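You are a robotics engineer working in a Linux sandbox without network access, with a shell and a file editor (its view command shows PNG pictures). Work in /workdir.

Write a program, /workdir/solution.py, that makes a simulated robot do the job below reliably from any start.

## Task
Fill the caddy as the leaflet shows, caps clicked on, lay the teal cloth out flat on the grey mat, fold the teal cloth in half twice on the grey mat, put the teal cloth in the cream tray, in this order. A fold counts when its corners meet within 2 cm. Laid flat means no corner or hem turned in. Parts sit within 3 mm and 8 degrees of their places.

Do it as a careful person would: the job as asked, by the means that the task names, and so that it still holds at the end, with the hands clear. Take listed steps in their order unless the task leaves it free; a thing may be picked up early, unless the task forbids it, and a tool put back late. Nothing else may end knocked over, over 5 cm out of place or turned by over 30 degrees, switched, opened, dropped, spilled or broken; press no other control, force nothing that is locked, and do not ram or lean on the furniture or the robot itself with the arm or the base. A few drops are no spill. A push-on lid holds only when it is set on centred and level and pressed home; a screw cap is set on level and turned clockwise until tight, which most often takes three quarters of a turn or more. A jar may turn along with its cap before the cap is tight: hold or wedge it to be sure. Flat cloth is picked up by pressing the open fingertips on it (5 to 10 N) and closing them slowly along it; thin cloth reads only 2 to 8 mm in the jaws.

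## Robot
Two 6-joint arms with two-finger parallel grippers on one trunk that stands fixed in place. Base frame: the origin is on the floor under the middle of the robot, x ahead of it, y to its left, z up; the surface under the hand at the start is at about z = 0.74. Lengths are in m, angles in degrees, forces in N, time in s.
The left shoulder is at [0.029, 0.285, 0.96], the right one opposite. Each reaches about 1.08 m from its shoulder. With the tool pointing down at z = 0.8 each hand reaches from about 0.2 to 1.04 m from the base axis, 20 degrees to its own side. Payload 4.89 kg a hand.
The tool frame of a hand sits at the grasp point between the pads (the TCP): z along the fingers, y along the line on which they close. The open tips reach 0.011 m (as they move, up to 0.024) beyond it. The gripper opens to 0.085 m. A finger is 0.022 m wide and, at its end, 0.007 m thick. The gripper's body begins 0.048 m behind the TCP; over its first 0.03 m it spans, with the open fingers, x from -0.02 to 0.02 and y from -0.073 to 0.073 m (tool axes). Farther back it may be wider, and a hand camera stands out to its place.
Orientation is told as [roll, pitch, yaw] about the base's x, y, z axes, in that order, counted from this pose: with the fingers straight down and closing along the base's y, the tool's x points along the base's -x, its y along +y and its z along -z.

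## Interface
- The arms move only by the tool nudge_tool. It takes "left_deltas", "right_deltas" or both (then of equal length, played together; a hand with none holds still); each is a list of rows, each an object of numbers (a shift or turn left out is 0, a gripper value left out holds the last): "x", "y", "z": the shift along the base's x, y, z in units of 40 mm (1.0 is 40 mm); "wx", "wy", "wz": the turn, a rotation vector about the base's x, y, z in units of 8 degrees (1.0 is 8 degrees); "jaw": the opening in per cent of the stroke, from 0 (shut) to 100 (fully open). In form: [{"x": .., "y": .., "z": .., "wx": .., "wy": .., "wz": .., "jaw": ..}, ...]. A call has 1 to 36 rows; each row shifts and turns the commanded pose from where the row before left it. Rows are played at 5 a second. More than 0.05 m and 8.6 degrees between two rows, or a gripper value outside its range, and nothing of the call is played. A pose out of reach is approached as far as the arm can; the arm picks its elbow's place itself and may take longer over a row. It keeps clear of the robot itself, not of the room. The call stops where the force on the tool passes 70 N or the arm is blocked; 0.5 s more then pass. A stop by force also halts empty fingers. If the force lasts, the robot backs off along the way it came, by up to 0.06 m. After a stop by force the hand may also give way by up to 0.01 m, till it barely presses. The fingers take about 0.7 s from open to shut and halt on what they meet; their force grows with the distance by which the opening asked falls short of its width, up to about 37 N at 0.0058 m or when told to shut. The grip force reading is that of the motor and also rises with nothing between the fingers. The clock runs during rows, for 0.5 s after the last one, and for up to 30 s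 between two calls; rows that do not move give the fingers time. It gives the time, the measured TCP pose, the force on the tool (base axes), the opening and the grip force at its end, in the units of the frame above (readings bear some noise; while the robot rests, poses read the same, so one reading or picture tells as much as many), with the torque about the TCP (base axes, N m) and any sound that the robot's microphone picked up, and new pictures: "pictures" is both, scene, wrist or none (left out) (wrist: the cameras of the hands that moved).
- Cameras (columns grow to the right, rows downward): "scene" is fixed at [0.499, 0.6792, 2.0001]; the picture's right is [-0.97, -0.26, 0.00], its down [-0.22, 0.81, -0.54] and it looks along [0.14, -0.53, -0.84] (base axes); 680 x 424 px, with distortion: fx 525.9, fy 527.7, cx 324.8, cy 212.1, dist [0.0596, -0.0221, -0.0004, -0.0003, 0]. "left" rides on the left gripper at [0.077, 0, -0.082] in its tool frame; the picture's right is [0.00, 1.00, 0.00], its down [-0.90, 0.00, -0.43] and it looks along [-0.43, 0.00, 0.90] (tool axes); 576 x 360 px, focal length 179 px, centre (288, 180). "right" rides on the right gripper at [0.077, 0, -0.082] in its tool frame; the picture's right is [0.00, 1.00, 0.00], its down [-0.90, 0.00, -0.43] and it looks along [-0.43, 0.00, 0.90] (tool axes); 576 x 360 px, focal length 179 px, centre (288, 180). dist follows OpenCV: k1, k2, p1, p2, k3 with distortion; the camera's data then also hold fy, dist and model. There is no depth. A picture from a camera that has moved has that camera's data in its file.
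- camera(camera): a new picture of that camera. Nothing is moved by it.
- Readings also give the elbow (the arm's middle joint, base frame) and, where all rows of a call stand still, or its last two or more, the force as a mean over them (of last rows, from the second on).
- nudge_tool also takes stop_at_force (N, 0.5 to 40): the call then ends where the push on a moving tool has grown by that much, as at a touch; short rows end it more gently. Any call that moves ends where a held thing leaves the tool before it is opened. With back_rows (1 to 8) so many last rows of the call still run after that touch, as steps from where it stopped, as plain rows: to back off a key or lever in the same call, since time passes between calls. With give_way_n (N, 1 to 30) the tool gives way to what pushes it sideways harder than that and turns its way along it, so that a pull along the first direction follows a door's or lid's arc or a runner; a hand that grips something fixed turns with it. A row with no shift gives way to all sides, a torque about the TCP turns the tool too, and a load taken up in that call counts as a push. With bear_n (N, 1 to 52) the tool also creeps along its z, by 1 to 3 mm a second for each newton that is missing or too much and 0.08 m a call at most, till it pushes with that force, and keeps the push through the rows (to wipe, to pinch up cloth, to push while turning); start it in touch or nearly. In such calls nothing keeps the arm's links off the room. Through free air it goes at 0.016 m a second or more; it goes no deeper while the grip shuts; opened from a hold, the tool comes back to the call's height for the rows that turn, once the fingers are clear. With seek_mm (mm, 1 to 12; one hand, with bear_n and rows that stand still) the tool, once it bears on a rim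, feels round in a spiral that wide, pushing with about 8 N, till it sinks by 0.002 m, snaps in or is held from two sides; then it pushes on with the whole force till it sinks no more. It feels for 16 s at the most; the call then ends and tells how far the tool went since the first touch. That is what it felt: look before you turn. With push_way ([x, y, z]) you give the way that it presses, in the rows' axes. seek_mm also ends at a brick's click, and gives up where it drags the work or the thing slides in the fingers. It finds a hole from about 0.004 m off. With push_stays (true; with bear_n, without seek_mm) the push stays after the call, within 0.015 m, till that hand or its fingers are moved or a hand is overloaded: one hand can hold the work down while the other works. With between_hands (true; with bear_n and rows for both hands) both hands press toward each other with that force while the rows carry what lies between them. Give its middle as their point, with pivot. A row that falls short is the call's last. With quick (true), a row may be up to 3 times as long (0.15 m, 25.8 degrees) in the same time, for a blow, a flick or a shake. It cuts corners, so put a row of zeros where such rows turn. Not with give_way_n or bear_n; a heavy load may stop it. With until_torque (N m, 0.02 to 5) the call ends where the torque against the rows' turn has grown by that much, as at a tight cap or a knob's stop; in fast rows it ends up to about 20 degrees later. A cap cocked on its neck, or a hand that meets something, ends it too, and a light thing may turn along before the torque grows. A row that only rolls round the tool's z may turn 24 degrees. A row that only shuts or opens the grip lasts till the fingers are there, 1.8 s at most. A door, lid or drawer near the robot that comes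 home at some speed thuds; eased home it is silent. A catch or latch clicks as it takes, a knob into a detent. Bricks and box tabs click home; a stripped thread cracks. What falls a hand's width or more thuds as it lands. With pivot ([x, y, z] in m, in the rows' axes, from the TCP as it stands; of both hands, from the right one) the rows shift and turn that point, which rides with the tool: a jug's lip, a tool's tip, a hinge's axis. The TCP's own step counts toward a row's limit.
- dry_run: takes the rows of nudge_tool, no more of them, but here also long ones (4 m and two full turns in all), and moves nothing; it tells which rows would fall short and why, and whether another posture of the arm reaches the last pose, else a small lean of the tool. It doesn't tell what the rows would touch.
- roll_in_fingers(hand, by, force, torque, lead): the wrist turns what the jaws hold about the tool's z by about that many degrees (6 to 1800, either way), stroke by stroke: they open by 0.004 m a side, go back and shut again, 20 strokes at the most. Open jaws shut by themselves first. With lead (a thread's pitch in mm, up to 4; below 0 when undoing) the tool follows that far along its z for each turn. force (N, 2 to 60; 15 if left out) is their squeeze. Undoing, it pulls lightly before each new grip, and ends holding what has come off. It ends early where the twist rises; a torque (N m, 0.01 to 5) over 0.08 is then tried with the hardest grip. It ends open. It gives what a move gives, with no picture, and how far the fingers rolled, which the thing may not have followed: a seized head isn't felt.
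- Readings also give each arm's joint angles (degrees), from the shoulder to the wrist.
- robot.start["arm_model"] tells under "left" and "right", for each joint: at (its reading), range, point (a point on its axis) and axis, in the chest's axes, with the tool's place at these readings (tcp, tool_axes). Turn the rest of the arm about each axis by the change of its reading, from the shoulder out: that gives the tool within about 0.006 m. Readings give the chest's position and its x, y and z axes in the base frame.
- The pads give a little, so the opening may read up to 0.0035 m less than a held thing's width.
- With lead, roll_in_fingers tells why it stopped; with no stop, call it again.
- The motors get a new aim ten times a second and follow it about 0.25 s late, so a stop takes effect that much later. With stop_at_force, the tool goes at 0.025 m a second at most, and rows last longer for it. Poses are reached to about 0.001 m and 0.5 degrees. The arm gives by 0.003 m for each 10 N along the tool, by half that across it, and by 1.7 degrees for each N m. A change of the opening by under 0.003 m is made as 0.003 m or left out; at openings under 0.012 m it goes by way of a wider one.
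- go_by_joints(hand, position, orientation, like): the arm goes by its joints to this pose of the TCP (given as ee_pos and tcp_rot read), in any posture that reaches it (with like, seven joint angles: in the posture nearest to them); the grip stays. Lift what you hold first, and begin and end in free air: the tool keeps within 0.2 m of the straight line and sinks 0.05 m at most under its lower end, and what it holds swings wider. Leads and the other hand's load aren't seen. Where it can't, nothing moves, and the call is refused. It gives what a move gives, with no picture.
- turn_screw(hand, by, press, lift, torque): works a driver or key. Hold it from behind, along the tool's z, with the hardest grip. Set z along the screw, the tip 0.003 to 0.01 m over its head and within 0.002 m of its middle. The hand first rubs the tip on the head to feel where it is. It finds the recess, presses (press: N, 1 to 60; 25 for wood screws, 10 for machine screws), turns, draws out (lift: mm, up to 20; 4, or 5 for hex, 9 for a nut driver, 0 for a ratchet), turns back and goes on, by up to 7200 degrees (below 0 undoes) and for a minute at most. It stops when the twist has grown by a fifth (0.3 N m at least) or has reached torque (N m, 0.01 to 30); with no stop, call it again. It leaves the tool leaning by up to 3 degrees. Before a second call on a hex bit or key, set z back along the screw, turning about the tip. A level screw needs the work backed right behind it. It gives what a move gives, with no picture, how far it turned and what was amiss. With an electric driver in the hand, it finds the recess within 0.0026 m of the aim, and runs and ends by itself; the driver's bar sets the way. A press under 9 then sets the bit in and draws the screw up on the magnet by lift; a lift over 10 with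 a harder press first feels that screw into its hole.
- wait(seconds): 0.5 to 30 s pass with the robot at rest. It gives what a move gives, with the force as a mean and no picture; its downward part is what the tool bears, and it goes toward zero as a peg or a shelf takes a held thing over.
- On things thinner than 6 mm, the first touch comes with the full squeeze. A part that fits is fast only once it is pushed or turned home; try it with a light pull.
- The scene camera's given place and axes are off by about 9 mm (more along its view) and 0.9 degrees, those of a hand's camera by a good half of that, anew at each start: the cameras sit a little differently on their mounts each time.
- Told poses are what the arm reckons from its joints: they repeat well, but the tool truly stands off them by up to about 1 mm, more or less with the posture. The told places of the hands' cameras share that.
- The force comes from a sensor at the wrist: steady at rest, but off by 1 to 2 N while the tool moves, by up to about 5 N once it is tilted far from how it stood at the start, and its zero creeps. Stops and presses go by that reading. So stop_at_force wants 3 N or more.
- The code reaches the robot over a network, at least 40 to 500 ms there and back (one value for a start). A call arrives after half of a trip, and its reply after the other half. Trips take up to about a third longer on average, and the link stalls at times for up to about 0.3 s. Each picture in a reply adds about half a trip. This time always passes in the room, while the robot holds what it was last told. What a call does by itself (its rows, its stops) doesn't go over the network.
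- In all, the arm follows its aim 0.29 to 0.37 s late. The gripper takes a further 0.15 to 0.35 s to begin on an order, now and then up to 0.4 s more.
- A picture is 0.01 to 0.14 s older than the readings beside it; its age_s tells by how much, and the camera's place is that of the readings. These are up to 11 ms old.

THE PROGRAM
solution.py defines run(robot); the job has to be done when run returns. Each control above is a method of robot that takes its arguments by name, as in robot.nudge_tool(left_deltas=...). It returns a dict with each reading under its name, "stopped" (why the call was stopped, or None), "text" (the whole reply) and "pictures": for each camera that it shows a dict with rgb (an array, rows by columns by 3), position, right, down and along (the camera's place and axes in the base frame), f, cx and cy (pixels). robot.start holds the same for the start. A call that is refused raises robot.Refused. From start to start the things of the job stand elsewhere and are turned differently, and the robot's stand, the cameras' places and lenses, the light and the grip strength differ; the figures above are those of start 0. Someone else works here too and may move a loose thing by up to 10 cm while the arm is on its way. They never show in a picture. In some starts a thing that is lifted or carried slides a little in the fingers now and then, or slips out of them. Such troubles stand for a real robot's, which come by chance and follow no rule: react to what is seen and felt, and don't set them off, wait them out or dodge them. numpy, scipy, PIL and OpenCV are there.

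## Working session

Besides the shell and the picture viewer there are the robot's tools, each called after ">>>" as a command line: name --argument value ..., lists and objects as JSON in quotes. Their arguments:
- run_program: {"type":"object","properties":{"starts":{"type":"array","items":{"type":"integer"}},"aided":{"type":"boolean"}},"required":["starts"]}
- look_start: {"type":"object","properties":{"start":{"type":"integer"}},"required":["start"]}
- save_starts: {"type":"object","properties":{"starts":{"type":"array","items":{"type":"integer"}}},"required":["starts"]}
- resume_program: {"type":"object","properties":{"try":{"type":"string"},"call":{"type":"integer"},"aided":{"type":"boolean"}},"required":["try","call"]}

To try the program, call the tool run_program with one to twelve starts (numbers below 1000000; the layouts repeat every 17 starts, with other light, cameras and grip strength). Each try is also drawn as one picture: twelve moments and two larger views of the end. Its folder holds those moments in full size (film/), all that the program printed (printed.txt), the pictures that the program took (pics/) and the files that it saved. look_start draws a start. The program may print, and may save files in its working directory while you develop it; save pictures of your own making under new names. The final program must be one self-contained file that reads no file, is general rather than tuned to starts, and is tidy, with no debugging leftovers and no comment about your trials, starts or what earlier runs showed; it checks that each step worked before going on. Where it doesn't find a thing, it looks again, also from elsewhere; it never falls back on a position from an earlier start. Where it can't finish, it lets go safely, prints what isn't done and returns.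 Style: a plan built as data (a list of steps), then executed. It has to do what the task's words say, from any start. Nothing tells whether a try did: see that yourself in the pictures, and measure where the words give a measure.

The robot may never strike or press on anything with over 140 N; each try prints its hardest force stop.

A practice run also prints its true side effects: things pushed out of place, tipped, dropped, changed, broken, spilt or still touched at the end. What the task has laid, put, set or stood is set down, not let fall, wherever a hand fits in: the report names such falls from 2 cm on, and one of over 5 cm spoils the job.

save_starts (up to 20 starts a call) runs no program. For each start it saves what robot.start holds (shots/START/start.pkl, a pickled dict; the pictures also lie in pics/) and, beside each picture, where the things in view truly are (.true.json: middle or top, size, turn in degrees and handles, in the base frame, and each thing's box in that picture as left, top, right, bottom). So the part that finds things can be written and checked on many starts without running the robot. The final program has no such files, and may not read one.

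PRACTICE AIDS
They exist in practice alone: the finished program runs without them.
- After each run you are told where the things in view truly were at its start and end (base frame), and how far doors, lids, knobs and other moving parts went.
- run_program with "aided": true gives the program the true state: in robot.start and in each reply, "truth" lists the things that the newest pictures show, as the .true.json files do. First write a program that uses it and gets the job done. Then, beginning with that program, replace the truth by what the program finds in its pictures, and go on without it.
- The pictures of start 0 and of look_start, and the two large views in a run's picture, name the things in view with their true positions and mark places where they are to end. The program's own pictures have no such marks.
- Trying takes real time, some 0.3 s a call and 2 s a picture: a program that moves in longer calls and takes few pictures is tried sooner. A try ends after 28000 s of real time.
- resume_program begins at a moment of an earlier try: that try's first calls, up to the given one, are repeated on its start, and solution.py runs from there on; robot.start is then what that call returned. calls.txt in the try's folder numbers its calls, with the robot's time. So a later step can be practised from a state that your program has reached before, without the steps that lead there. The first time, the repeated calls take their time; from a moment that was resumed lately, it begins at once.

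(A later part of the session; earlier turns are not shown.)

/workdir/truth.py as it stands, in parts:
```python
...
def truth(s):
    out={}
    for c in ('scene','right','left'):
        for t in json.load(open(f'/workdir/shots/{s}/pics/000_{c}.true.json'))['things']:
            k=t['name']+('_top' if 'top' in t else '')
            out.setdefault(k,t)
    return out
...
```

```bash
cd /workdir && cat dev/c_rig.py dev/d_parts.py
```

```text
# ---------------------------------------------------------------- moving the arms

Pose = namedtuple("Pose", "position axes gap", defaults=(None, None))
ROW_SHIFT, ROW_TURN, MOST_ROWS = 0.04, 8.0, 36


class Rig:
    """The robot, driven by absolute poses."""

    def __init__(self, robot):
        self.robot = robot
        self.reply = robot.start
        self.cameras = {name: Camera() for name in HANDS + ("scene",)}
        self.models = {hand: ArmModel(robot.start["arm_model"][hand], robot.start["chest position"],
                                      robot.start["chest axes"]) for hand in HANDS}

    def position(self, hand):
        return np.array(self.reply[hand + "_ee_pos"], float)

    def axes(self, hand):
        return Rotation.from_euler("xyz", self.reply[hand + "_tcp_rot"], degrees=True).as_matrix() @ FINGERS_DOWN

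    def gap(self, hand):
        return self.reply[hand + "_finger_gap"]

    def force(self, hand):
        return np.array(self.reply.get(hand + "_mean force", self.reply[hand + "_contact_force"]), float)

    def reaches(self, hand, position, axes):
        model = self.models[hand]
        return model.solve(np.asarray(position), axes, model.zero) is not None

    def leaning(self, hand, positions, yaw=0.0, lean=(0.0, 0.0)):
        """Fingers-down axes, leant away from the shoulder no more than it takes to reach all the positions."""
        positions = np.atleast_2d(positions)
        outward = unit(positions.mean(0)[:2] - self.models[hand].points[0, :2])
        for degrees in range(0, 56, 5):
            axes = down(yaw, np.add(lean, outward * degrees))
            if all(self.reaches(hand, p, axes) for p in positions):
                return axes
        return axes

    def rows(self, paths, step, still):
        """Rows that take each hand through its poses; the hands pass their n-th poses together."""
        now = {hand: Pose(self.position(hand), self.axes(hand), self.gap(hand)) for hand in paths}
        rows = {hand: [] for hand in paths}
        for k in range(max(map(len, paths.values()))):
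            legs = {}
            for hand, path in paths.items():
                goal, here = path[min(k, len(path) - 1)], now[hand]
                now[hand] = Pose(*(old if new is None else new for old, new in zip(here, goal)))
                legs[hand] = (now[hand].position - here.position, self.twist(here.axes, now[hand].axes), goal.gap)
            count = max(1, *(int(np.ceil(max(np.linalg.norm(shift) / step, np.linalg.norm(twist) / ROW_TURN) - 1e-6))
                             for shift, twist, _ in legs.values()))
            for hand, (shift, twist, gap) in legs.items():
                row = dict(zip(("x", "y", "z", "wx", "wy", "wz"),
                               (np.r_[shift / ROW_SHIFT, twist / ROW_TURN] / count).tolist()))
                if gap is not None:
                    row["jaw"] = float(np.clip(100 * gap / STROKE, 0, 100))
                rows[hand] += [dict(row) for _ in range(count)]
        return {hand: rows[hand] + [{} for _ in range(still)] for hand in paths}

    @staticmethod
    def twist(start, goal):
        """The turn between two tool attitudes that doesn't pass the end of the wrist's range."""
        vector = rotvec(goal @ start.T)
        change = bearing(-goal[:, 0]) - bearing(-start[:, 0])
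        if abs(change) > 170 and change * vector[2] < 0 and np.linalg.norm(vector) > 90:
            return vector - 360 * unit(vector)
        return vector

    def play(self, rows, **options):
        count = len(next(iter(rows.values())))
        for first in range(0, count, MOST_ROWS):
            part = {hand + "_deltas": own[first:first + MOST_ROWS] for hand, own in rows.items()}
            self.reply = self.robot.nudge_tool(**part, **options)
            if self.reply["stopped"]:
                return False
        return True

    def move(self, step=ROW_SHIFT, still=0, options=None, **paths):
        """Moves hands through poses (one or a list each); False if the robot stopped on the way."""
        paths = {hand: [path] if isinstance(path, Pose) else path for hand, path in paths.items()}
        return self.play(self.rows(paths, step, still), **(options or {}))

    def go(self, hand, *poses, step=ROW_SHIFT, still=0, **options):
        return self.move(step, still, options, **{hand: list(poses)})

    def set_gap(self, **gaps):
        self.play({hand: [{"jaw": float(np.clip(100 * gap / STROKE, 0, 100))}] for hand, gap in gaps.items()})

    def view(self, name, picture):
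        return View(picture, self.cameras[name], self.gap(name) if name in HANDS else None)

    def look(self, name):
        return self.view(name, self.robot.camera(camera=name)["pictures"][name])


# ---------------------------------------------------------------- finding the caddy and its parts

# A part is round. Its bands run from the top down, in mm: (colour, upper height, radius, lower height, radius).
# grip is the height at which the finger tips take it, and socket the colour of its place in the caddy.
Part = namedtuple("Part", "name socket radius height grip bands")


def part(name, socket, grip, *bands):
    return Part(name, socket, max(max(b[2], b[4]) for b in bands) / 1000, bands[0][1] / 1000, grip / 1000, bands)


def bottle(name, colour, radius, height):
    return part(name, colour, height - 38, ("pale", height, 7, height - 13, 7),
                (colour, height - 13, radius - 3, height - 15.5, radius), (colour, height - 15.5, radius, 36, radius),
                ("pale", 36, radius, 15, radius), (colour, 15, radius, 0, radius))


def cap(colour, radius):
    return part(colour + " cap", colour, 4, (colour, 20, radius, 0, radius))


BOTTLES = {"green": bottle("lens polish bottle", "green", 13, 65), "red": bottle("alcohol bottle", "red", 15, 73),
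           "blue": bottle("screen spray bottle", "blue", 17, 83)}
CAPS = {"green": cap("green", 11), "red": cap("red", 13), "blue": cap("blue", 15)}
TOOLS = [
    part("putty pot", "pale", 22, ("pale", 42, 16, 35, 16), ("pale", 35, 16, 32, 19), ("pale", 32, 19, 0, 19)),
    part("air blower", "orange", 23, (None, 82, 2, 54, 4), ("orange", 54, 11, 40, 21), ("orange", 40, 21, 0, 21)),
    part("swab tube", "yellow", 28, ("pale", 54, 11.5, 47, 11.5), ("yellow", 47, 11.5, 44, 14),
         ("yellow", 44, 14, 37, 14), ("pale", 37, 14, 16, 14), ("yellow", 16, 14, 0, 14)),
    part("lens brush", "purple", 24, (None, 69, 8, 62, 10), (None, 62, 10, 42, 7.5), ("purple", 42, 9, 39, 11),
         ("purple", 39, 11, 0, 11))]
PARTS = [*BOTTLES.values(), *CAPS.values(), *TOOLS]

# Sockets by colour: the place in the caddy's own axes and the radius of the coloured rim.
SOCKETS = {"pale": (-0.028, -0.079, 0.0225), "purple": (-0.028, -0.027, 0.0145), "orange": (-0.028, 0.027, 0.0245),
           "yellow": (-0.028, 0.081, 0.0175), "green": (0.028, -0.06, 0.0165), "red": (0.028, 0.0, 0.0185),
           "blue": (0.028, 0.06, 0.0205)}
CADDY_HALF = np.array([0.058, 0.108])
RIM_Z, SOCKET_FLOOR_Z = TABLE_Z + 0.02, TABLE_Z + 0.004


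class Caddy(namedtuple("Caddy", "centre yaw")):
    def socket(self, colour):
        x, y, _ = SOCKETS[colour]
        return self.centre + x * heading(self.yaw) + y * heading(self.yaw + 90)

    def covers(self, xy, margin=0.0):
        local = (xy - self.centre) @ frame(self.yaw)
        return np.all(np.abs(local) < CADDY_HALF + margin, -1)


def overhead(views, grid, colour, z):
    """A colour's likeness on the level z, averaged over the views that see each cell."""
    total, count = 0.0, 0.0
    for view in views:
        pixels = grid.pixels(view, z)
        seen = view.sees(pixels)
        total, count = total + view.sample(pixels, view.colour(colour)) * seen, count + seen
    return (total / np.maximum(count, 1)).astype(np.float32)


def ring_mean(image, grid, inner, outer):
    reach = int(outer / grid.cell) + 1
    radius = np.hypot(*np.mgrid[-reach:reach + 1, -reach:reach + 1]) * grid.cell
    kernel = ((radius >= inner) & (radius <= outer)).astype(np.float32)
    return cv2.filter2D(image, -1, kernel / kernel.sum(), borderType=cv2.BORDER_CONSTANT)


def find_table(views, mat):
    """The outline of the table top: the rectangle around the wood that joins the mat."""
    grid = Grid(mat.centre - [0.6, 1.0], mat.centre + [0.6, 1.0], 0.005)
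    wood = cv2.morphologyEx((overhead(views, grid, "wood", TABLE_Z) > 0.5).astype(np.uint8), cv2.MORPH_OPEN, disc(2))
    labels, _ = ndimage.label(wood | (np.abs(grid.xy - mat.centre).max(-1) < MAT_SIDE / 2 + 0.02))
    top = (labels == labels[tuple(grid.index(mat.centre).astype(int))]) & (wood > 0)
    local = (grid.xy[top] - mat.centre) @ frame(mat.yaw)
    return Table(mat, *np.percentile(local, [0.2, 99.8], axis=0))


class Table(namedtuple("Table", "mat low high")):
    def covers(self, xy, margin=0.0):
        local = (xy - self.mat.centre) @ frame(self.mat.yaw)
        return np.all((local > self.low - margin) & (local < self.high + margin), -1)


def find_caddy(views, grid):
    """The caddy, roughly: where the rims of all colours stand in their pattern."""
    rims = {}
    for colour, (_, _, radius) in SOCKETS.items():
        image = overhead(views, grid, colour, RIM_Z)
        rims[colour] = (ring_mean(image, grid, radius - 0.003, radius + 0.002)
                        - ring_mean(image, grid, radius + 0.004, radius + 0.008))
    found = []
    for yaw in np.arange(-180, 180, 3.0):
        origin = Caddy(np.zeros(2), yaw)
        score = sum(ndimage.shift(rim, -np.round(origin.socket(colour) / grid.cell), order=0)
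                    for colour, rim in rims.items()) / len(rims)
        found.append((score.max(), yaw, grid.best(score)))
    score, yaw, centre = max(found, key=lambda f: f[0])
    find_caddy.score = score  #DEV
    return Caddy(centre, yaw) if score > 0.13 else None


def fit_caddy(view, caddy):
    """The caddy's exact place from the rims in a close view; None if they aren't about where they were."""
    angles = np.arange(0, 360, 7.5)
    spokes = np.column_stack([np.cos(np.radians(angles)), np.sin(np.radians(angles))])
    bright = view.rgb.max(2)
    values = np.r_[caddy.centre, caddy.yaw]
    for reach, tolerance in ((0.007, 0.0015), (0.003, 0.0005), (0.0025, 0.0003)):
        now, steps, marks = Caddy(values[:2], values[2]), np.linspace(-reach, reach, 29), {}
        for colour, (_, _, radius) in SOCKETS.items():
            def pixels(offset):
                points = now.socket(colour) + spokes[:, None] * (radius + steps + offset)[:, None]
                return view.project(lifted(points, RIM_Z))
            middle = pixels(0)
            ridge = view.sample(middle, bright) - np.maximum(*(view.sample(pixels(o), bright) for o in (-0.003, 0.003)))
            ridge = ridge * (view.sample(middle, view.colour(colour)) > 0.3) * view.sees(middle)
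            weight = np.clip(ridge - 0.5 * ridge.max(1, keepdims=True), 0, None) + 1e-9
            points = now.socket(colour) + spokes * (radius + weight @ steps / weight.sum(1))[:, None]
            marks[colour] = points[ridge.max(1) > 15]

        def misfit(v):
            return np.concatenate([np.linalg.norm(points - Caddy(v[:2], v[2]).socket(colour), axis=1) - SOCKETS[colour][2]
                                   for colour, points in marks.items()])

        if sum(map(len, marks.values())) < 40:
            return None
        fit = least_squares(misfit, values, loss="cauchy", f_scale=tolerance, x_scale=[0.001, 0.001, 1])
        values = fit.x
    fit_caddy.fit = fit; fit_caddy.marks = marks  #DEV
    return Caddy(values[:2], values[2]) if np.sum(np.abs(fit.fun) < 0.0007) >= 45 else None


def draw_part(view, thing, foot):
    """How the part would look standing there: the picture's window, its colours in it, and the rim around it."""
    box = np.array(np.meshgrid([-1, 1], [-1, 1], [0, 1])).reshape(3, -1).T
    corners = view.project(foot + box * [thing.radius + 0.007, thing.radius + 0.007, thing.height])
    low, high = np.floor(corners.min(0)).astype(int), np.ceil(corners.max(0)).astype(int)
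    if np.any(high - low > 260):
        return None
    fine = (np.stack(np.meshgrid(np.arange(2 * (high[0] - low[0])), np.arange(2 * (high[1] - low[1]))), -1) - 0.5) / 2
    rays = view.rays(low + fine)
    slope = (rays[..., :2] / np.minimum(rays[..., 2:], -1e-3)).astype(np.float32)
    free, nearest, layers = np.ones(fine.shape[:2], bool), np.inf, {}
    for colour, top, top_radius, bottom, bottom_radius in thing.bands:
        gap = np.inf
        for share in np.linspace(0, 1, int(top - bottom) // 2 + 2):
            z = foot[2] + (top + share * (bottom - top)) / 1000
            offset = slope * np.float32(z - view.origin[2]) + (view.origin[:2] - foot[:2]).astype(np.float32)
            gap = np.minimum(gap, np.hypot(offset[..., 0], offset[..., 1])
                             - np.float32(top_radius + share * (bottom_radius - top_radius)) / 1000)
        if colour:
            layers[colour] = layers.get(colour, False) | (free & (gap < 0))
        free, nearest = free & (gap >= 0), np.minimum(nearest, gap)

    def shrink(mask):
        return cv2.resize(mask.astype(np.float32), tuple(high - low), interpolation=cv2.INTER_AREA)

    return low, {colour: shrink(mask) for colour, mask in layers.items()}, shrink(nearest < 0.005)


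def match_part(view, thing, foot, reach):
    """Shifts the part's drawing by up to reach pixels to where it fits best: the new foot and the fit, 0 to 1."""
    drawn = draw_part(view, thing, foot)
    if drawn is None:
        return foot, None
    low, layers, near = drawn
    window = np.stack(np.meshgrid(np.arange(-reach, near.shape[1] + reach), np.arange(-reach, near.shape[0] + reach)), -1)
    seen = view.sample(window + low, view.clear)
    body = sum(layers.values())
    if cv2.matchTemplate(seen, body, cv2.TM_CCORR)[reach, reach] < 0.6 * body.sum():
        return foot, None
    score, weights = 0.0, 0.0
    for colour, layer in layers.items():
        image = view.sample(window + low, view.colour(colour)) * seen
        region = near if colour != "pale" or len(layers) == 1 else body
        weight = np.sqrt(layer.sum()) * (0.7 if colour == "pale" else 1.0)
        both = cv2.matchTemplate(image, layer, cv2.TM_CCORR)
        either = cv2.matchTemplate(image, region, cv2.TM_CCORR) + cv2.matchTemplate(seen, layer, cv2.TM_CCORR)
        score, weights = score + weight * 2 * both / (either + 1), weights + weight
    score = score / weights
    if list(layers) == ["pale"]:
        outline = cv2.morphologyEx(body, cv2.MORPH_GRADIENT, disc(1))
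        edges = view.sample(window + low, view.colour("edge"))
        score = score * (0.3 + 0.7 * cv2.matchTemplate(edges, outline, cv2.TM_CCORR) / outline.sum())
    row, column = np.unravel_index(np.argmax(score), score.shape)
    shift = np.array([column, row], float) - reach
    for axis, line, k in ((0, score[row], column), (1, score[:, column], row)):
        if 0 < k < 2 * reach:
            shift[axis] += 0.5 * (line[k - 1] - line[k + 1]) / min(line[k - 1] - 2 * line[k] + line[k + 1], -1e-9)
    level = foot + 0.7 * thing.height * UP
    return at(view.on_plane(view.project(level) + shift, level[2]), foot[2]), float(score.max())


def fit_part(view, thing, foot, reach=8):
    for pixels in (reach, 2, 1):
        foot, quality = match_part(view, thing, foot, pixels)
        if quality is None:
            return foot, 0.0
    return foot, quality


def find_part(views, grid, thing, allowed):
    """The place, among the allowed cells, that looks most like the part standing on the table, and how much so."""
    coloured = [band for band in thing.bands if band[0]]
    score = 0.0
    for colour in dict.fromkeys(band[0] for band in coloured):
        _, top, _, _, radius = next(band for band in coloured if band[0] == colour)
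        image = overhead(views, grid, colour, TABLE_Z + top / 1000)
        score = score + (ring_mean(image, grid, 0, radius / 1000)
                         - 0.7 * ring_mean(image, grid, radius / 1000 + 0.004, radius / 1000 + 0.01))
    score, found = score * allowed, []
    for _ in range(4):
        xy = grid.best(score)
        score[np.linalg.norm(grid.xy - xy, axis=-1) < 0.015] = 0
        fits = [fit for fit in (match_part(view, thing, at(xy, TABLE_Z), 3) for view in views) if fit[1] is not None]
        if fits:
            quality = np.array([q for _, q in fits])
            found.append((quality.sum() / (len(fits) + 0.15), np.median([foot[:2] for foot, _ in fits], 0)))
    return max(found, key=lambda f: f[0])[::-1] if found else (None, 0.0)
```

```bash
cd /workdir && cat dev/e_room.py dev/f_caddy.py dev/devlog.py dev/x_caddy.py logs.py mont.py truth.py
```

```text
# ---------------------------------------------------------------- the workplace

TRAVEL_Z = 0.93


class Workplace:
    """The robot and what it knows of the table."""

    def __init__(self, robot):
        self.rig = Rig(robot)
        self.mat = self.table = self.caddy = self.tray = None
        self.standing = {}
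        self.placed = {}

    def spot(self, ahead, left):
        """A point of the table, counted from the middle of the mat."""
        return self.mat.centre + frame(self.mat.yaw) @ [ahead, left]

    def grid(self, cell):
        corners = np.array([self.spot(x, y) for x in (self.table.low[0], self.table.high[0])
                            for y in (self.table.low[1], self.table.high[1])])
        return Grid(corners.min(0), corners.max(0), cell)

    def hover(self, hand, xy, z, yaw=0.0, gap=STROKE, lean=(0.0, 0.0)):
        return Pose(at(xy, z), self.rig.leaning(hand, at(xy, z), yaw, lean), gap)

    def travel(self, hand, pose, height=TRAVEL_Z):
        """The way to a pose over everything that stands on the table."""
        here, goal = self.rig.position(hand), pose.position
        if dist(here[:2], goal[:2]) < 0.01:
            return [pose]
        way = []
        if here[2] < height - 0.01:
            way.append(Pose(at(here, height)))
        if goal[2] < height - 0.01:
            way.append(pose._replace(position=at(goal, height)))
        return way + [pose]

    def look_from(self, hand, pose, height=TRAVEL_Z):
        self.rig.go(hand, *self.travel(hand, pose, height), still=1)
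        return self.rig.look(hand)

    def parked(self, hand, gap=STROKE):
        return self.hover(hand, self.spot(-0.17, 0.38 * SIDE[hand]), 1.0, gap=gap)


def get_bearings(place):
    """Finds the mat and the table, and learns on the mat's edges how the hand cameras sit."""
    rig = place.rig
    views = [rig.view(name, picture) for name, picture in rig.robot.start["pictures"].items()]
    for ahead in (0.45, 0.6, 0.7):
        place.mat = find_mat(views)
        if place.mat:
            break
        rig.move(still=1, **{hand: place.hover(hand, (ahead, 0.25 * SIDE[hand]), 1.1) for hand in HANDS})
        views = [rig.look(name) for name in rig.cameras]
    if not place.mat:
        raise Failed("the grey mat is not to be seen")

    views, mats = {hand: [] for hand in HANDS}, {}
    for shift in (0.0, 0.03, -0.04):
        for ahead, out, z, yaw, lean in ((-0.04, 0.17, 1.0, 0, 0), (-0.04, 0.17, 0.94, 75, 0), (0.0, 0.17, 0.89, 0, -20),
                                         (-0.04, 0.17, 0.94, -75, 0), (-0.1, 0.3, 0.98, 0, -10)):
            rig.move(still=2, **{hand: place.hover(hand, place.spot(ahead + shift, out * SIDE[hand]), z, yaw * SIDE[hand],
                                                   lean=(lean, 0)) for hand in HANDS})
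            for hand in HANDS:
                views[hand].append(rig.look(hand))
        mats = {hand: calibrate(rig.cameras[hand], views[hand], place.mat) for hand in HANDS}
        if all(mats.values()):
            place.mat = Square(*np.array([np.mean(values, 0) for values in zip(*mats.values())], object))
            place.table = find_table(views["left"] + views["right"], place.mat)
            note(place.mat, place.table[1:], [rig.cameras[h].mount for h in HANDS])  #DEV
            return
    raise Failed("the hand cameras can't be lined up on the mat")


# ---------------------------------------------------------------- filling the caddy

WORKER = "right"
CAMERA_BEHIND = 0.077
JAW_ROOM = 0.016
CAP_OVERLAP = 0.013
TRIES = 5


def survey(place, wanted, wide=False):
    """Looks over the caddy's end of the table and notes where the caddy and the loose parts stand."""
    rounds = [((-0.02, -0.24, 0.97), (-0.02, -0.48, 0.97)), ((-0.12, -0.36, 0.93), (0.04, -0.38, 0.99)),
              ((-0.06, -0.06, 0.99), (-0.06, -0.58, 0.99))]
    grid, views = place.grid(0.002), []
    grid = Grid(grid.low, (grid.xy[-1, -1, 0], place.spot(0, 0.3)[1]), grid.cell)
    for number, spots in enumerate(rounds):
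        views += [place.look_from(WORKER, place.hover(WORKER, place.spot(x, y), z)) for x, y, z in spots]
        if wide and number == 0:
            continue
        if place.caddy is None:
            place.caddy = find_caddy(views, grid)
        if place.caddy is None:
            continue
        allowed = place.table.covers(grid.xy) & ~place.caddy.covers(grid.xy)
        for thing in PARTS:
            if thing not in place.placed:
                xy, quality = find_part(views, grid, thing, allowed)
                note('survey', thing.name, xy, round(quality, 2))  #DEV
                if quality > 0.45:
                    place.standing[thing] = xy
        if wanted is None or wanted in place.standing:
            return
    raise Failed(f"the {wanted.name if place.caddy and wanted else 'caddy'} is not to be seen")


def pitched(yaw, pitch):
    return down(yaw, pitch * heading(yaw))


def look_down_on(place, xy, yaw, z, gap=STROKE):
    """A picture with the camera right over the point, or as near to that as the arm reaches."""
    for offset in (CAMERA_BEHIND, 0.05, 0.02):
        pose = Pose(at(xy + offset * heading(yaw), z), down(yaw), gap)
        if place.rig.reaches(WORKER, pose.position, pose.axes):
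            return place.look_from(WORKER, pose, z)
    return place.look_from(WORKER, place.hover(WORKER, xy, z, yaw, gap), z)


def measure_caddy(place):
    for _ in range(3):
        if place.caddy is None:
            survey(place, None)
        view = look_down_on(place, place.caddy.centre - [0.02, 0.0], 0.0, 0.89)
        place.caddy = fit_caddy(view, place.caddy)
        if place.caddy:
            return view
    raise Failed("the caddy's sockets can't be made out")


def widest_above(thing, height):
    radii = [max(r1, r2) / 1000 for _, top, r1, _, r2 in thing.bands if top / 1000 > height]
    return max(radii, default=None)


def grasp_yaw(place, thing, xy, pitch):
    """The turn of the hand that keeps the fingers and their links farthest from the part's neighbours."""
    half = thing.radius + JAW_ROOM / 2
    boxes = [(thing.grip - 0.004, (0.012, half + 0.014)), (thing.grip + 0.034, (0.02, half + 0.032))]
    others = [(other, spot, 0.0) for other, spot in place.standing.items() if other != thing]
    others += [(other, place.caddy.socket(other.socket), z - TABLE_Z) for other, z in place.placed.items()]

    def room(yaw):
        least = 0.015
        for height, size in boxes:
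            behind = np.array([(height - thing.grip) * np.tan(np.radians(pitch)), 0.0])
            circles = [(spot, widest_above(other, height - raised)) for other, spot, raised in others]
            if height < RIM_Z - TABLE_Z:
                circles += [(place.caddy.socket(colour), rim + 0.002) for colour, (_, _, rim) in SOCKETS.items()]
            for spot, radius in circles:
                if radius:
                    outside = np.abs((spot - xy) @ frame(yaw) + behind) - size
                    least = min(least, np.linalg.norm(np.maximum(outside, 0)) + min(outside.max(), 0) - radius)
        return least - 2e-5 * abs(yaw)

    return max(np.arange(-90, 91, 7.5), key=room)


def pick_up(place, thing, pitch):
    """Takes the part from the table. Gives the TCP's height over the part's foot, or None if it isn't in the hand."""
    rig = place.rig
    if thing not in place.standing:
        survey(place, thing)
    xy = place.standing[thing]
    yaw, gap = grasp_yaw(place, thing, xy, pitch), 2 * thing.radius + JAW_ROOM
    foot, quality = fit_part(look_down_on(place, xy, yaw, 0.885, gap), thing, at(xy, TABLE_Z), 14)
    note('pick', thing.name, yaw, foot, round(quality, 2))  #DEV
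    if quality < 0.62:
        del place.standing[thing]
        return None
    place.standing[thing] = foot[:2]

    axes = pitched(yaw, pitch)
    tips = foot + (thing.grip + 0.011 * np.sin(np.radians(pitch))) * UP
    grasp = tips - tip_reach(2 * thing.radius) * axes[:, 2]
    if thing.height > 0.03:
        grasp[:2] -= 0.006 * np.tan(np.radians(pitch)) * heading(yaw) * -1
    rig.go(WORKER, Pose(at(grasp, 0.885), axes), Pose(grasp + (thing.height - thing.grip + 0.012) * UP), still=1)
    seen, quality = fit_part(rig.look(WORKER), thing, foot, 6)
    note('hover', (seen - foot) * 1000, round(quality, 2))  #DEV
    if quality < 0.5 or dist(seen, foot) > 0.005 or not rig.go(WORKER, Pose(grasp), step=0.01, stop_at_force=6):
        rig.go(WORKER, Pose(at(rig.position(WORKER), 0.885)))
        return None
    rig.go(WORKER, Pose(grasp), still=1)
    rig.set_gap(**{WORKER: 2 * thing.radius - 0.008})
    height = rig.position(WORKER)[2] - TABLE_Z
    offset = axes.T @ (foot - grasp)
    del place.standing[thing]
    if holds(place, thing):
        rig.go(WORKER, Pose(grasp + 0.02 * UP), step=0.01)
        rig.go(WORKER, Pose(at(grasp, 0.865 + height)))
    if holds(place, thing):
        return offset
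    rig.set_gap(**{WORKER: gap})
    rig.go(WORKER, Pose(at(grasp, TRAVEL_Z)))
    return None


def holds(place, thing):
    return -0.0055 < place.rig.gap(WORKER) - 2 * thing.radius < 0.003


def pitch_for(place, thing):
    """How far the fingers must point forward for the arm to reach the part's place in the caddy."""
    xy = place.caddy.socket(thing.socket)
    for pitch in (0, 5, 10, 15, 20):
        if place.rig.reaches(WORKER, at(xy + [0.004, 0], 0.89 + thing.grip), pitched(place.caddy.yaw, pitch)):
            break
    return pitch


def let_go(place, thing):
    rig = place.rig
    rig.set_gap(**{WORKER: 2 * thing.radius + 0.009})
    here = rig.position(WORKER)
    rig.go(WORKER, Pose(here + (thing.height - thing.grip + 0.01) * UP), step=0.015)
    rig.go(WORKER, Pose(at(here, 0.89)))


def set_in_socket(place, thing):
    rig = place.rig
    for _ in range(TRIES):
        pitch = pitch_for(place, thing)
        offset = pick_up(place, thing, pitch)
        if offset is None:
            continue
        axes = pitched(place.caddy.yaw, pitch)

        def over(z):
            return at(place.caddy.socket(thing.socket), z) - axes @ offset

        rig.go(WORKER, Pose(over(0.865), axes), still=1)
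        view = rig.look(WORKER)
        caddy = fit_caddy(view, place.caddy)
        note('caddy', caddy, 'inhand', fit_part(view, thing, rig.position(WORKER) + rig.axes(WORKER) @ offset, 6), rig.position(WORKER) + rig.axes(WORKER) @ offset)  #DEV
        rig.go(WORKER, Pose(over(RIM_Z + 0.012)), still=1)
        rig.go(WORKER, Pose(over(RIM_Z + 0.008), axes), still=1)
        rig.go(WORKER, Pose(over(SOCKET_FLOOR_Z - 0.004)), step=0.003, stop_at_force=4)
        note('seat', (rig.position(WORKER) - over(SOCKET_FLOOR_Z)) * 1000)  #DEV
        let_go(place, thing)
        place.placed[thing] = SOCKET_FLOOR_Z
        view = measure_caddy(place)
        foot, quality = fit_part(view, thing, at(place.caddy.socket(thing.socket), SOCKET_FLOOR_Z), 4)
        note('placed', thing.name, (foot[:2] - place.caddy.socket(thing.socket)) * 1000, round(quality, 2), place.caddy)  #DEV
        return
    raise Failed(f"the {thing.name} can't be put in")


def put_cap_on(place, colour):
    rig, thing, host = place.rig, CAPS[colour], BOTTLES[colour]
    seat = SOCKET_FLOOR_Z + host.height - CAP_OVERLAP
    for _ in range(TRIES):
        pitch = pitch_for(place, host)
        xy = place.caddy.socket(colour)
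        neck, quality = fit_part(look_down_on(place, xy, 0.0, 0.885), host, at(xy, SOCKET_FLOOR_Z), 4)
        note('neck', (neck[:2] - xy) * 1000, quality)  #DEV
        offset = pick_up(place, thing, pitch)
        if offset is None:
            continue
        axes = pitched(place.caddy.yaw, pitch)

        def over(z):
            return at(neck, z) - axes @ offset

        rig.go(WORKER, Pose(over(0.865), axes), still=1)
        view = rig.look(WORKER)
        note('inhand', fit_part(view, thing, rig.position(WORKER) + rig.axes(WORKER) @ offset, 6), rig.position(WORKER) + rig.axes(WORKER) @ offset)  #DEV
        rig.go(WORKER, Pose(over(seat + CAP_OVERLAP + 0.01)), still=1)
        rig.go(WORKER, Pose(over(seat + CAP_OVERLAP + 0.006), axes), still=1)
        rig.go(WORKER, Pose(over(seat - 0.004)), step=0.002, stop_at_force=4)
        note('touch', (rig.position(WORKER) - over(seat)) * 1000)  #DEV
        for force in (10, 18, 28):
            rig.play({WORKER: [{}] * 5}, bear_n=force, push_way=[0, 0, -1])
            note('press', force, (rig.position(WORKER) - over(seat)) * 1000)  #DEV
        rig.go(WORKER, Pose(rig.position(WORKER) + 0.008 * UP), step=0.003)
        let_go(place, thing)
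        place.placed[thing] = seat
        view = measure_caddy(place)
        return
    raise Failed(f"the {thing.name} can't be put on")



import pickle as _pickle, time as _time, traceback as _tb, builtins as _bi, sys as _sys
class _Spy:
    def __init__(s, robot):
        s._r=robot; s.start=robot.start; s.Refused=robot.Refused; s.n=0; s.f=open('log.pkl','wb'); s.t=open('log.txt','w'); s.truth={}
        s._put(('start',{},robot.start))
    def _put(s,e):
        name,k,r=e; r=dict(r)
        for t in r.get('truth',[]): s.truth[t['name']+('_top' if 'top' in t else '')]=t
        if r.get('pictures'):
            r['pictures']={c:{**{a:b for a,b in p.items() if a!='rgb'},'png':cv2.imencode('.png',np.asarray(p['rgb']))[1]} for c,p in r['pictures'].items()}
        _pickle.dump((name,k,r),s.f); s.f.flush()
    def note(s,*a):
        with np.printoptions(precision=4,suppress=True): _bi.print('#',s.n,*a,file=s.t,flush=True)
    def __getattr__(s,name):
        fn=getattr(s._r,name)
        def call(**k):
            r=fn(**k); s.n+=1; s._put((name,k,r))
            who=_sys._getframe(1); names=[]
            while who and len(names)<7: names.append(who.f_code.co_name); who=who.f_back
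            names=[n for n in names if n not in('play','move','go','look','run','_run','<module>','<listcomp>','<genexpr>')][:2]
            line=f"{s.n} {r.get('time','')} {name[:5]} {'<'.join(names)} {k.get('camera','')}"
            for h in('left','right'):
                if h+'_deltas' in k or (name=='wait'): line+=f" {h[0].upper()} {r[h+'_ee_pos']} {r[h+'_tcp_rot']} F{r.get(h+'_mean force',r[h+'_contact_force'])} g{r[h+'_finger_gap']} {r[h+'_grasp_force']}"
            known=('time','left_','right_','chest','left joints','right joints','taken')
            line+=' '+' | '.join(l[:150] for l in r['text'].split('\n') if not l.startswith(known))
            c=[t for t in r.get('truth',[]) if t['name']=='teal cloth']
            if c and CLOTHLOG: line+=f"\n      cloth {c[0]['own_corners']} {c[0]['lies_open']} {c[0]['top_z']}"
            _bi.print(line,file=s.t,flush=True)
            return r
        return call
CLOTHLOG=True
SPY=None
def note(*a):
    if SPY: SPY.note(*a)
    else: _bi.print(*a)
def keep(name,img):
    if SPY: cv2.imwrite(f'{SPY.n:04d}_{name}.png',img)
_run=run
def run(robot):
    global SPY
    SPY=_Spy(robot); t=_time.time()
    try: _run(SPY)
    except Exception: note(_tb.format_exc()); _bi.print('CRASH',_tb.format_exc()[-400:])
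    _bi.print('real',round(_time.time()-t))
def run(robot):
    global CLOTHLOG; CLOTHLOG=False
    place=Workplace(robot)
    get_bearings(place)
    survey(place,None)
    measure_caddy(place)
    for t in BOTTLES.values(): set_in_socket(place,t)
    for c in CAPS: put_cap_on(place,c)
    for t in TOOLS: set_in_socket(place,t)
import pickle,cv2,glob,numpy as np
def load(d):
    out=[]
    with open(d+'/log.pkl','rb') as f:
        while True:
            try: e=pickle.load(f)
            except Exception: break
            for p in (e[2].get('pictures') or {}).values():
                if 'png' in p: p['rgb']=cv2.imdecode(p.pop('png'),1)
            out.append(e)
    return out
def T(r): return {t['name']+('_top' if 'top' in t else ''):t for t in r.get('truth',[])}
def runs(n): return sorted(glob.glob(f'/workdir/runs/{n:03d}_*'),key=lambda d:int(d.split('start')[-1].split('_')[0]))
def bgr(v): return np.clip(v.rgb,0,255).astype(np.uint8)[:,:,::-1].copy()
import cv2,numpy as np,sys
def mont(ims,cols,out=None,scale=1.0,labels=None):
    ims=[cv2.imread(i) if isinstance(i,str) else i for i in ims]
    h=max(i.shape[0] for i in ims);w=max(i.shape[1] for i in ims)
    o=[]
    for k,i in enumerate(ims):
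        if i.ndim==2: i=cv2.cvtColor(i.astype(np.uint8),cv2.COLOR_GRAY2BGR)
        c=np.zeros((h,w,3),np.uint8);c[:i.shape[0],:i.shape[1]]=i
        if scale!=1: c=cv2.resize(c,None,fx=scale,fy=scale,interpolation=cv2.INTER_CUBIC if scale>1 else cv2.INTER_AREA)
        if labels: cv2.putText(c,str(labels[k]),(3,13),0,.45,(0,255,255),1)
        o.append(c)
    while len(o)%cols:o.append(o[0]*0)
    m=np.vstack([np.hstack(o[i:i+cols]) for i in range(0,len(o),cols)])
    if out: cv2.imwrite(out,m)
    return m
if __name__=='__main__':
    fs=sys.argv[4:]
    mont(fs,int(sys.argv[2]),sys.argv[1],float(sys.argv[3]),[f.split('/')[-1][:-4] for f in fs])
import json,pickle,glob
def truth(s):
    out={}
    for c in ('scene','right','left'):
        for t in json.load(open(f'/workdir/shots/{s}/pics/000_{c}.true.json'))['things']:
            k=t['name']+('_top' if 'top' in t else '')
            out.setdefault(k,t)
    return out
def start(s): return pickle.load(open(f'/workdir/shots/{s}/start.pkl','rb'))
```

```bash
cd /workdir && sed -n '60,230p' runs/007_start7/log.txt | cut -c1-260 | grep -n -i -E "click|blower|press|touch|pick|seat" | head -60; echo; tail -30 runs/007_start7/log.txt | cut -c1-230
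```

```text
1:43 57.6 nudge pick_up<set_in_socket  R [0.6655, -0.1796, 0.8483] [0.0, 0.1, 0.0] F[-0.5, 0.1, 0.0] g0.0465 0.0 
2:44  camer pick_up<set_in_socket right 
4:45 60.6 nudge pick_up<set_in_socket  R [0.6652, -0.1794, 0.7982] [0.0, 0.1, 0.0] F[-0.5, 0.1, 0.2] g0.0465 0.1 
5:46 61.8 nudge pick_up<set_in_socket  R [0.6652, -0.1794, 0.7985] [0.0, 0.1, 0.0] F[-0.5, -0.3, 0.2] g0.0465 0.1 
6:47 63.9 nudge set_gap<pick_up  R [0.6647, -0.1801, 0.7986] [-0.1, 0.1, 0.0] F[-0.73, 0.02, 1.52] g0.0295 27.9 
7:48 65.1 nudge pick_up<set_in_socket  R [0.6649, -0.1795, 0.8174] [0.0, 0.1, 0.0] F[-0.2, 0.0, -0.5] g0.0295 27.5 
8:49 66.4 nudge pick_up<set_in_socket  R [0.6653, -0.18, 0.9242] [0.0, 0.1, 0.0] F[-0.5, 0.2, -0.4] g0.0295 27.3 
15:# 54 seat [ 0.194  -0.0869 13.0809]
24:# 61 pick screen spray bottle 0.0 [ 0.6143 -0.3542  0.74  ] 0.95
25:62 83.2 nudge pick_up<set_in_socket  R [0.6149, -0.354, 0.8583] [0.0, 0.3, 0.1] F[-0.5, 0.6, 0.5] g0.0505 0.1 
26:63  camer pick_up<set_in_socket right 
28:64 86.2 nudge pick_up<set_in_socket  R [0.6149, -0.3536, 0.8073] [0.0, 0.3, 0.1] F[0.0, -0.1, 0.4] g0.0505 0.2 
29:65 87.4 nudge pick_up<set_in_socket  R [0.6142, -0.3547, 0.8084] [0.0, 0.3, 0.1] F[-0.1, 0.0, 0.5] g0.0505 0.1 
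30:66 88.9 nudge set_gap<pick_up  R [0.6142, -0.3547, 0.8084] [0.0, 0.3, 0.1] F[0.0, 0.01, 0.52] g0.0332 27.0 
31:67 90.1 nudge pick_up<set_in_socket  R [0.614, -0.3545, 0.8271] [0.0, 0.3, 0.1] F[-0.2, 0.1, -1.0] g0.0332 27.3 
32:68 91.5 nudge pick_up<set_in_socket  R [0.6143, -0.3541, 0.9335] [0.0, 0.3, 0.1] F[-0.2, 0.1, -1.0] g0.0332 26.9 
39:# 73 seat [0.3382 0.3277 1.6729]
51:# 82 pick green cap 15.0 [ 0.7069 -0.3602  0.74  ] 0.94
52:83 111.8 nudge pick_up<put_cap_on  R [0.7072, -0.3598, 0.7955] [-0.1, -0.2, 15.0] F[-0.1, 0.3, 0.5] g0.0381 0.0 
53:84  camer pick_up<put_cap_on right 
55:85 113.9 nudge pick_up<put_cap_on  R [0.7069, -0.3603, 0.7673] [-0.1, -0.2, 15.0] F[-0.3, 0.0, 0.4] g0.0381 0.1 
56:86 115.1 nudge pick_up<put_cap_on  R [0.7069, -0.3603, 0.7673] [-0.1, -0.3, 15.0] F[-0.1, 0.1, 0.2] g0.0381 0.0 
57:87 117.5 nudge set_gap<pick_up  R [0.7069, -0.3603, 0.7673] [-0.1, -0.3, 15.0] F[-0.14, -0.06, 0.36] g0.022 34.1 
58:88 118.8 nudge pick_up<put_cap_on  R [0.7071, -0.3604, 0.788] [-0.1, -0.3, 15.0] F[-0.2, -0.2, 0.0] g0.022 34.4 
59:89 120.2 nudge pick_up<put_cap_on  R [0.7064, -0.3603, 0.8923] [-0.1, -0.2, 15.0] F[0.0, -0.1, -0.1] g0.022 34.4 
66:# 94 touch [ 0.6289 -0.2688  4.0156]
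68:# 95 press 10 [ 1.0289 -0.1688  3.5156]
70:# 96 press 18 [ 0.8289 -0.2688  2.6156]
72:# 97 press 28 [ 2.0289 -0.1688 -1.8844]
84:# 107 pick red cap 0.0 [ 0.5504 -0.386   0.74  ] 0.9
85:108 147.1 nudge pick_up<put_cap_on  R [0.5503, -0.3862, 0.7951] [-0.2, 0.1, 0.4] F[-0.5, -0.1, 0.5] g0.0425 0.0 
86:109  camer pick_up<put_cap_on right 
88:110 149.3 nudge pick_up<put_cap_on  R [0.5501, -0.3859, 0.7679] [-0.2, 0.1, 0.4] F[-0.2, 0.2, 0.8] g0.0425 0.0 
89:111 150.4 nudge pick_up<put_cap_on  R [0.5507, -0.3853, 0.7667] [-0.2, 0.1, 0.4] F[-0.4, 0.3, 0.4] g0.0425 0.0 
90:112 152.0 nudge set_gap<pick_up  R [0.5507, -0.3853, 0.7667] [0.2, -0.3, 0.4] F[-0.21, 0.04, 0.41] g0.0251 27.8 
91:113 153.3 nudge pick_up<put_cap_on  R [0.5502, -0.3861, 0.7876] [0.2, -0.3, 0.4] F[-0.3, 0.2, -0.1] g0.0251 27.4 
92:114 154.8 nudge pick_up<put_cap_on  R [0.5509, -0.3865, 0.8915] [0.0, 0.1, 0.4] F[-0.1, 0.1, -0.3] g0.0251 27.3 
99:# 119 touch [ 0.7926 -0.2808  3.1622]
101:# 120 press 10 [ 0.7926 -0.5808  2.8622]
103:# 121 press 18 [ 1.1926 -0.2808  1.9622]
105:# 122 press 28 [ 1.9926 -0.2808 -1.7378]
117:# 132 pick blue cap 0.0 [ 0.6441 -0.2913  0.74  ] 0.96
118:133 181.4 nudge pick_up<put_cap_on  R [0.6443, -0.2913, 0.795] [0.1, 0.2, -0.2] F[-0.3, 0.3, 0.8] g0.0459 0.0 
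119:134  camer pick_up<put_cap_on right 
121:135 183.5 nudge pick_up<put_cap_on  R [0.6446, -0.2914, 0.7668] [0.1, 0.2, -0.2] F[0.1, -0.1, 0.4] g0.0459 0.2 
122:136 184.6 nudge pick_up<put_cap_on  R [0.6446, -0.2914, 0.767] [0.1, 0.2, -0.2] F[-0.2, -0.2, 0.5] g0.0459 0.0 
123:137 186.6 nudge set_gap<pick_up  R [0.6434, -0.2909, 0.767] [0.1, 0.2, -0.2] F[0.12, -0.01, 0.41] g0.0301 34.4 
124:138 188.0 nudge pick_up<put_cap_on  R [0.6446, -0.2914, 0.7878] [0.1, 0.2, -0.2] F[-0.2, 0.4, 0.1] g0.0301 34.2 
125:139 189.3 nudge pick_up<put_cap_on  R [0.6434, -0.2914, 0.8913] [0.1, 0.2, -0.2] F[-0.5, 0.3, -0.1] g0.0301 34.1 
132:# 144 touch [-0.2153  0.2008  4.0809]
134:# 145 press 10 [0.2847 0.1008 3.5809]
136:# 146 press 18 [ 0.3847 -0.0992  2.4809]
138:# 147 press 28 [ 0.8847  0.0008 -2.1191]
147:# 155 pick putty pot 0.0 [ 0.5978 -0.1747  0.74  ] 0.9
148:156 213.9 nudge pick_up<set_in_socket  R [0.5976, -0.1746, 0.8164] [0.3, 0.1, -0.3] F[0.2, 0.3, 0.3] g0.0539 0.0 
149:157  camer pick_up<set_in_socket right 
151:158 216.3 nudge pick_up<set_in_socket  R [0.5982, -0.1743, 0.7845] [0.3, 0.0, -0.3] F[-0.1, -0.1, 0.7] g0.0539 0.1 
152:159 217.4 nudge pick_up<set_in_socket  R [0.5975, -0.1752, 0.7845] [0.4, 0.0, -0.3] F[-0.1, 0.0, 0.6] g0.0539 0.0 
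153:160 219.6 nudge set_gap<pick_up  R [0.5974, -0.1752, 0.7846] [0.1, -0.4, -0.3] F[-0.25, 0.07, 1.76] g0.0375 27.6 
154:161 220.7 nudge pick_up<set_in_socket  R [0.5978, -0.1744, 0.8035] [0.0, -0.4, -0.3] F[0.2, 0.1, -0.6] g0.0375 27.9 

220 302.9 nudge pick_up<set_in_socket  R [0.7047, -0.2407, 0.9299] [0.0, -0.1, -0.4] F[0.0, 0.1, -0.4] g0.0583 0.1 
221 304.2 nudge look_from<survey  R [0.713, -0.1724, 0.9698] [-0.1, 0.0, 0.1] F[-0.4, 0.1, 0.0] g0.0853 0.0 
222  camer look_from<survey right 
223 306.8 nudge look_from<survey  R [0.7129, -0.4148, 0.9699] [0.3, -0.1, 0.2] F[-0.5, 0.0, 0.5] g0.0853 0.0 
224  camer look_from<survey right 
# 224 survey air blower [ 0.7087 -0.2401] 0.85
# 224 survey swab tube [ 0.552  -0.5401] 0.34
# 224 survey lens brush [ 0.6715 -0.4054] 0.77
225 309.6 nudge look_from<look_down_on  R [0.7852, -0.2402, 0.8851] [-0.3, -0.1, 0.2] F[0.1, -0.3, 0.0] g0.0583 0.1 
226  camer look_from<look_down_on right 
# 226 pick air blower 0.0 [ 0.7057 -0.2399  0.74  ] 0.97
227 311.4 nudge pick_up<set_in_socket  R [0.7059, -0.2396, 0.856] [0.0, 0.2, 0.1] F[-0.4, 0.0, 0.4] g0.0583 0.0 
228  camer pick_up<set_in_socket right 
# 228 hover [0.9736 0.2507 0.    ] 0.94
229 315.3 nudge pick_up<set_in_socket  R [0.7058, -0.2398, 0.7855] [0.0, 0.3, 0.1] F[-0.1, 0.2, 0.4] g0.0583 0.2 
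230 316.4 nudge pick_up<set_in_socket  R [0.7058, -0.2395, 0.7845] [0.0, 0.3, 0.1] F[-0.3, 0.0, 0.2] g0.0583 0.0 
231 318.0 nudge set_gap<pick_up  R [0.7058, -0.2397, 0.7851] [0.0, 0.3, -0.4] F[-0.56, 0.05, 1.72] g0.0357 3.6 
232 319.3 nudge set_gap<pick_up  R [0.7057, -0.2396, 0.7839] [0.0, 0.3, -0.4] F[-0.44, -0.04, 1.07] g0.0583 0.0 
233 320.9 nudge pick_up<set_in_socket  R [0.706, -0.2399, 0.9298] [0.0, 0.2, -0.4] F[-0.2, 0.2, -0.4] g0.0583 0.0 
# 233 Traceback (most recent call last):
  File "solution.py", line 1010, in run
    try: _run(SPY)
         ~~~~^^^^^
  File "solution.py", line 967, in run
    for t in TOOLS: set_in_socket(place,t)
                    ~~~~~~~~~~~~~^^^^^^^^^
  File "solution.py", line 922, in set_in_socket
    raise Failed(f"the {thing.name} can't be put in")
<run_path>.Failed: the air blower can't be put in
```

```bash
cd /workdir && python3 -c "
from truth import *
for k,v in truth(0).items(): print(k,{a:b for a,b in v.items() if a not in('name','box')})
" | cut -c1-400; ls runs; ls v | head -80
```

```text
screen spray bottle {'centre': [0.654, -0.381, 0.782], 'size': [0.034, 0.034, 0.083], 'yaw': 124.0, 'tilt': 0, 'foot_top_z': [0.74, 0.823]}
alcohol bottle {'centre': [0.73, -0.501, 0.777], 'size': [0.03, 0.03, 0.073], 'yaw': -164.0, 'tilt': 0, 'foot_top_z': [0.74, 0.813]}
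lens polish bottle {'centre': [0.801, -0.609, 0.773], 'size': [0.026, 0.026, 0.065], 'yaw': 133.0, 'tilt': 0, 'foot_top_z': [0.74, 0.805]}
swab tube {'centre': [0.616, -0.477, 0.767], 'size': [0.028, 0.028, 0.054], 'yaw': 176.0, 'tilt': 0, 'foot_top_z': [0.74, 0.794]}
air blower {'centre': [0.594, -0.42, 0.781], 'size': [0.042, 0.042, 0.082], 'yaw': 178.0, 'tilt': 0, 'foot_top_z': [0.74, 0.822]}
lens brush {'centre': [0.623, -0.571, 0.775], 'size': [0.022, 0.022, 0.069], 'yaw': 166.0, 'tilt': 0, 'foot_top_z': [0.74, 0.809]}
cleaning putty pot {'centre': [0.713, -0.299, 0.761], 'size': [0.038, 0.038, 0.042], 'yaw': -2.0, 'tilt': 0, 'foot_top_z': [0.74, 0.782]}
blue bottle cap {'centre': [0.676, -0.571, 0.75], 'size': [0.03, 0.03, 0.02], 'yaw': -111.0, 'tilt': 0, 'foot_top_z': [0.74, 0.76]}
red bottle cap {'centre': [0.653, -0.274, 0.75], 'size': [0.026, 0.026, 0.02], 'yaw': -124.0, 'tilt': 0, 'foot_top_z': [0.74, 0.76]}
green bottle cap {'centre': [0.721, -0.375, 0.75], 'size': [0.022, 0.022, 0.02], 'yaw': 146.0, 'tilt': 0, 'foot_top_z': [0.74, 0.76]}
teal cloth {'centre': [0.644, 0.278, 0.756], 'corners': [[0.587, 0.367, 0.769], [0.664, 0.18, 0.744], [0.742, 0.216, 0.747], [0.676, 0.373, 0.746]], 'top_z': 0.791, 'own_corners': [[0.587, 0.367, 0.769], [0.637, 0.315, 0.741], [0.737, 0.243, 0.741], [0.649, 0.371, 0.741]], 'lies_open': 0.27}
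grey mat_top {'top': [0.783, -0.035, 0.742], 'size': [0.38, 0.38], 'yaw': -90.0}
cream tray_top {'top': [0.931, 0.306, 0.744], 'size': [0.2, 0.2], 'yaw': -95.0}
cleaning caddy {'centre': [0.866, -0.375, 0.75], 'size': [0.216, 0.116, 0.02], 'yaw': -90.0, 'tilt': 0, 'foot_top_z': [0.74, 0.76]}
cream tray {'centre': [0.931, 0.306, 0.751], 'size': [0.21, 0.21, 0.022], 'yaw': -95.0, 'tilt': 0, 'foot_top_z': [0.74, 0.762]}
002_start0
003_start0
003_start15
003_start4
003_start7
006_start1
006_start15
006_start16
006_start30
006_start40
006_start7
007_start1
007_start16
007_start7
a.png
b.png
c.png
left0.png
left1.png
right0.png
right1.png
sc0.png
sc1.png
sc2.png
```

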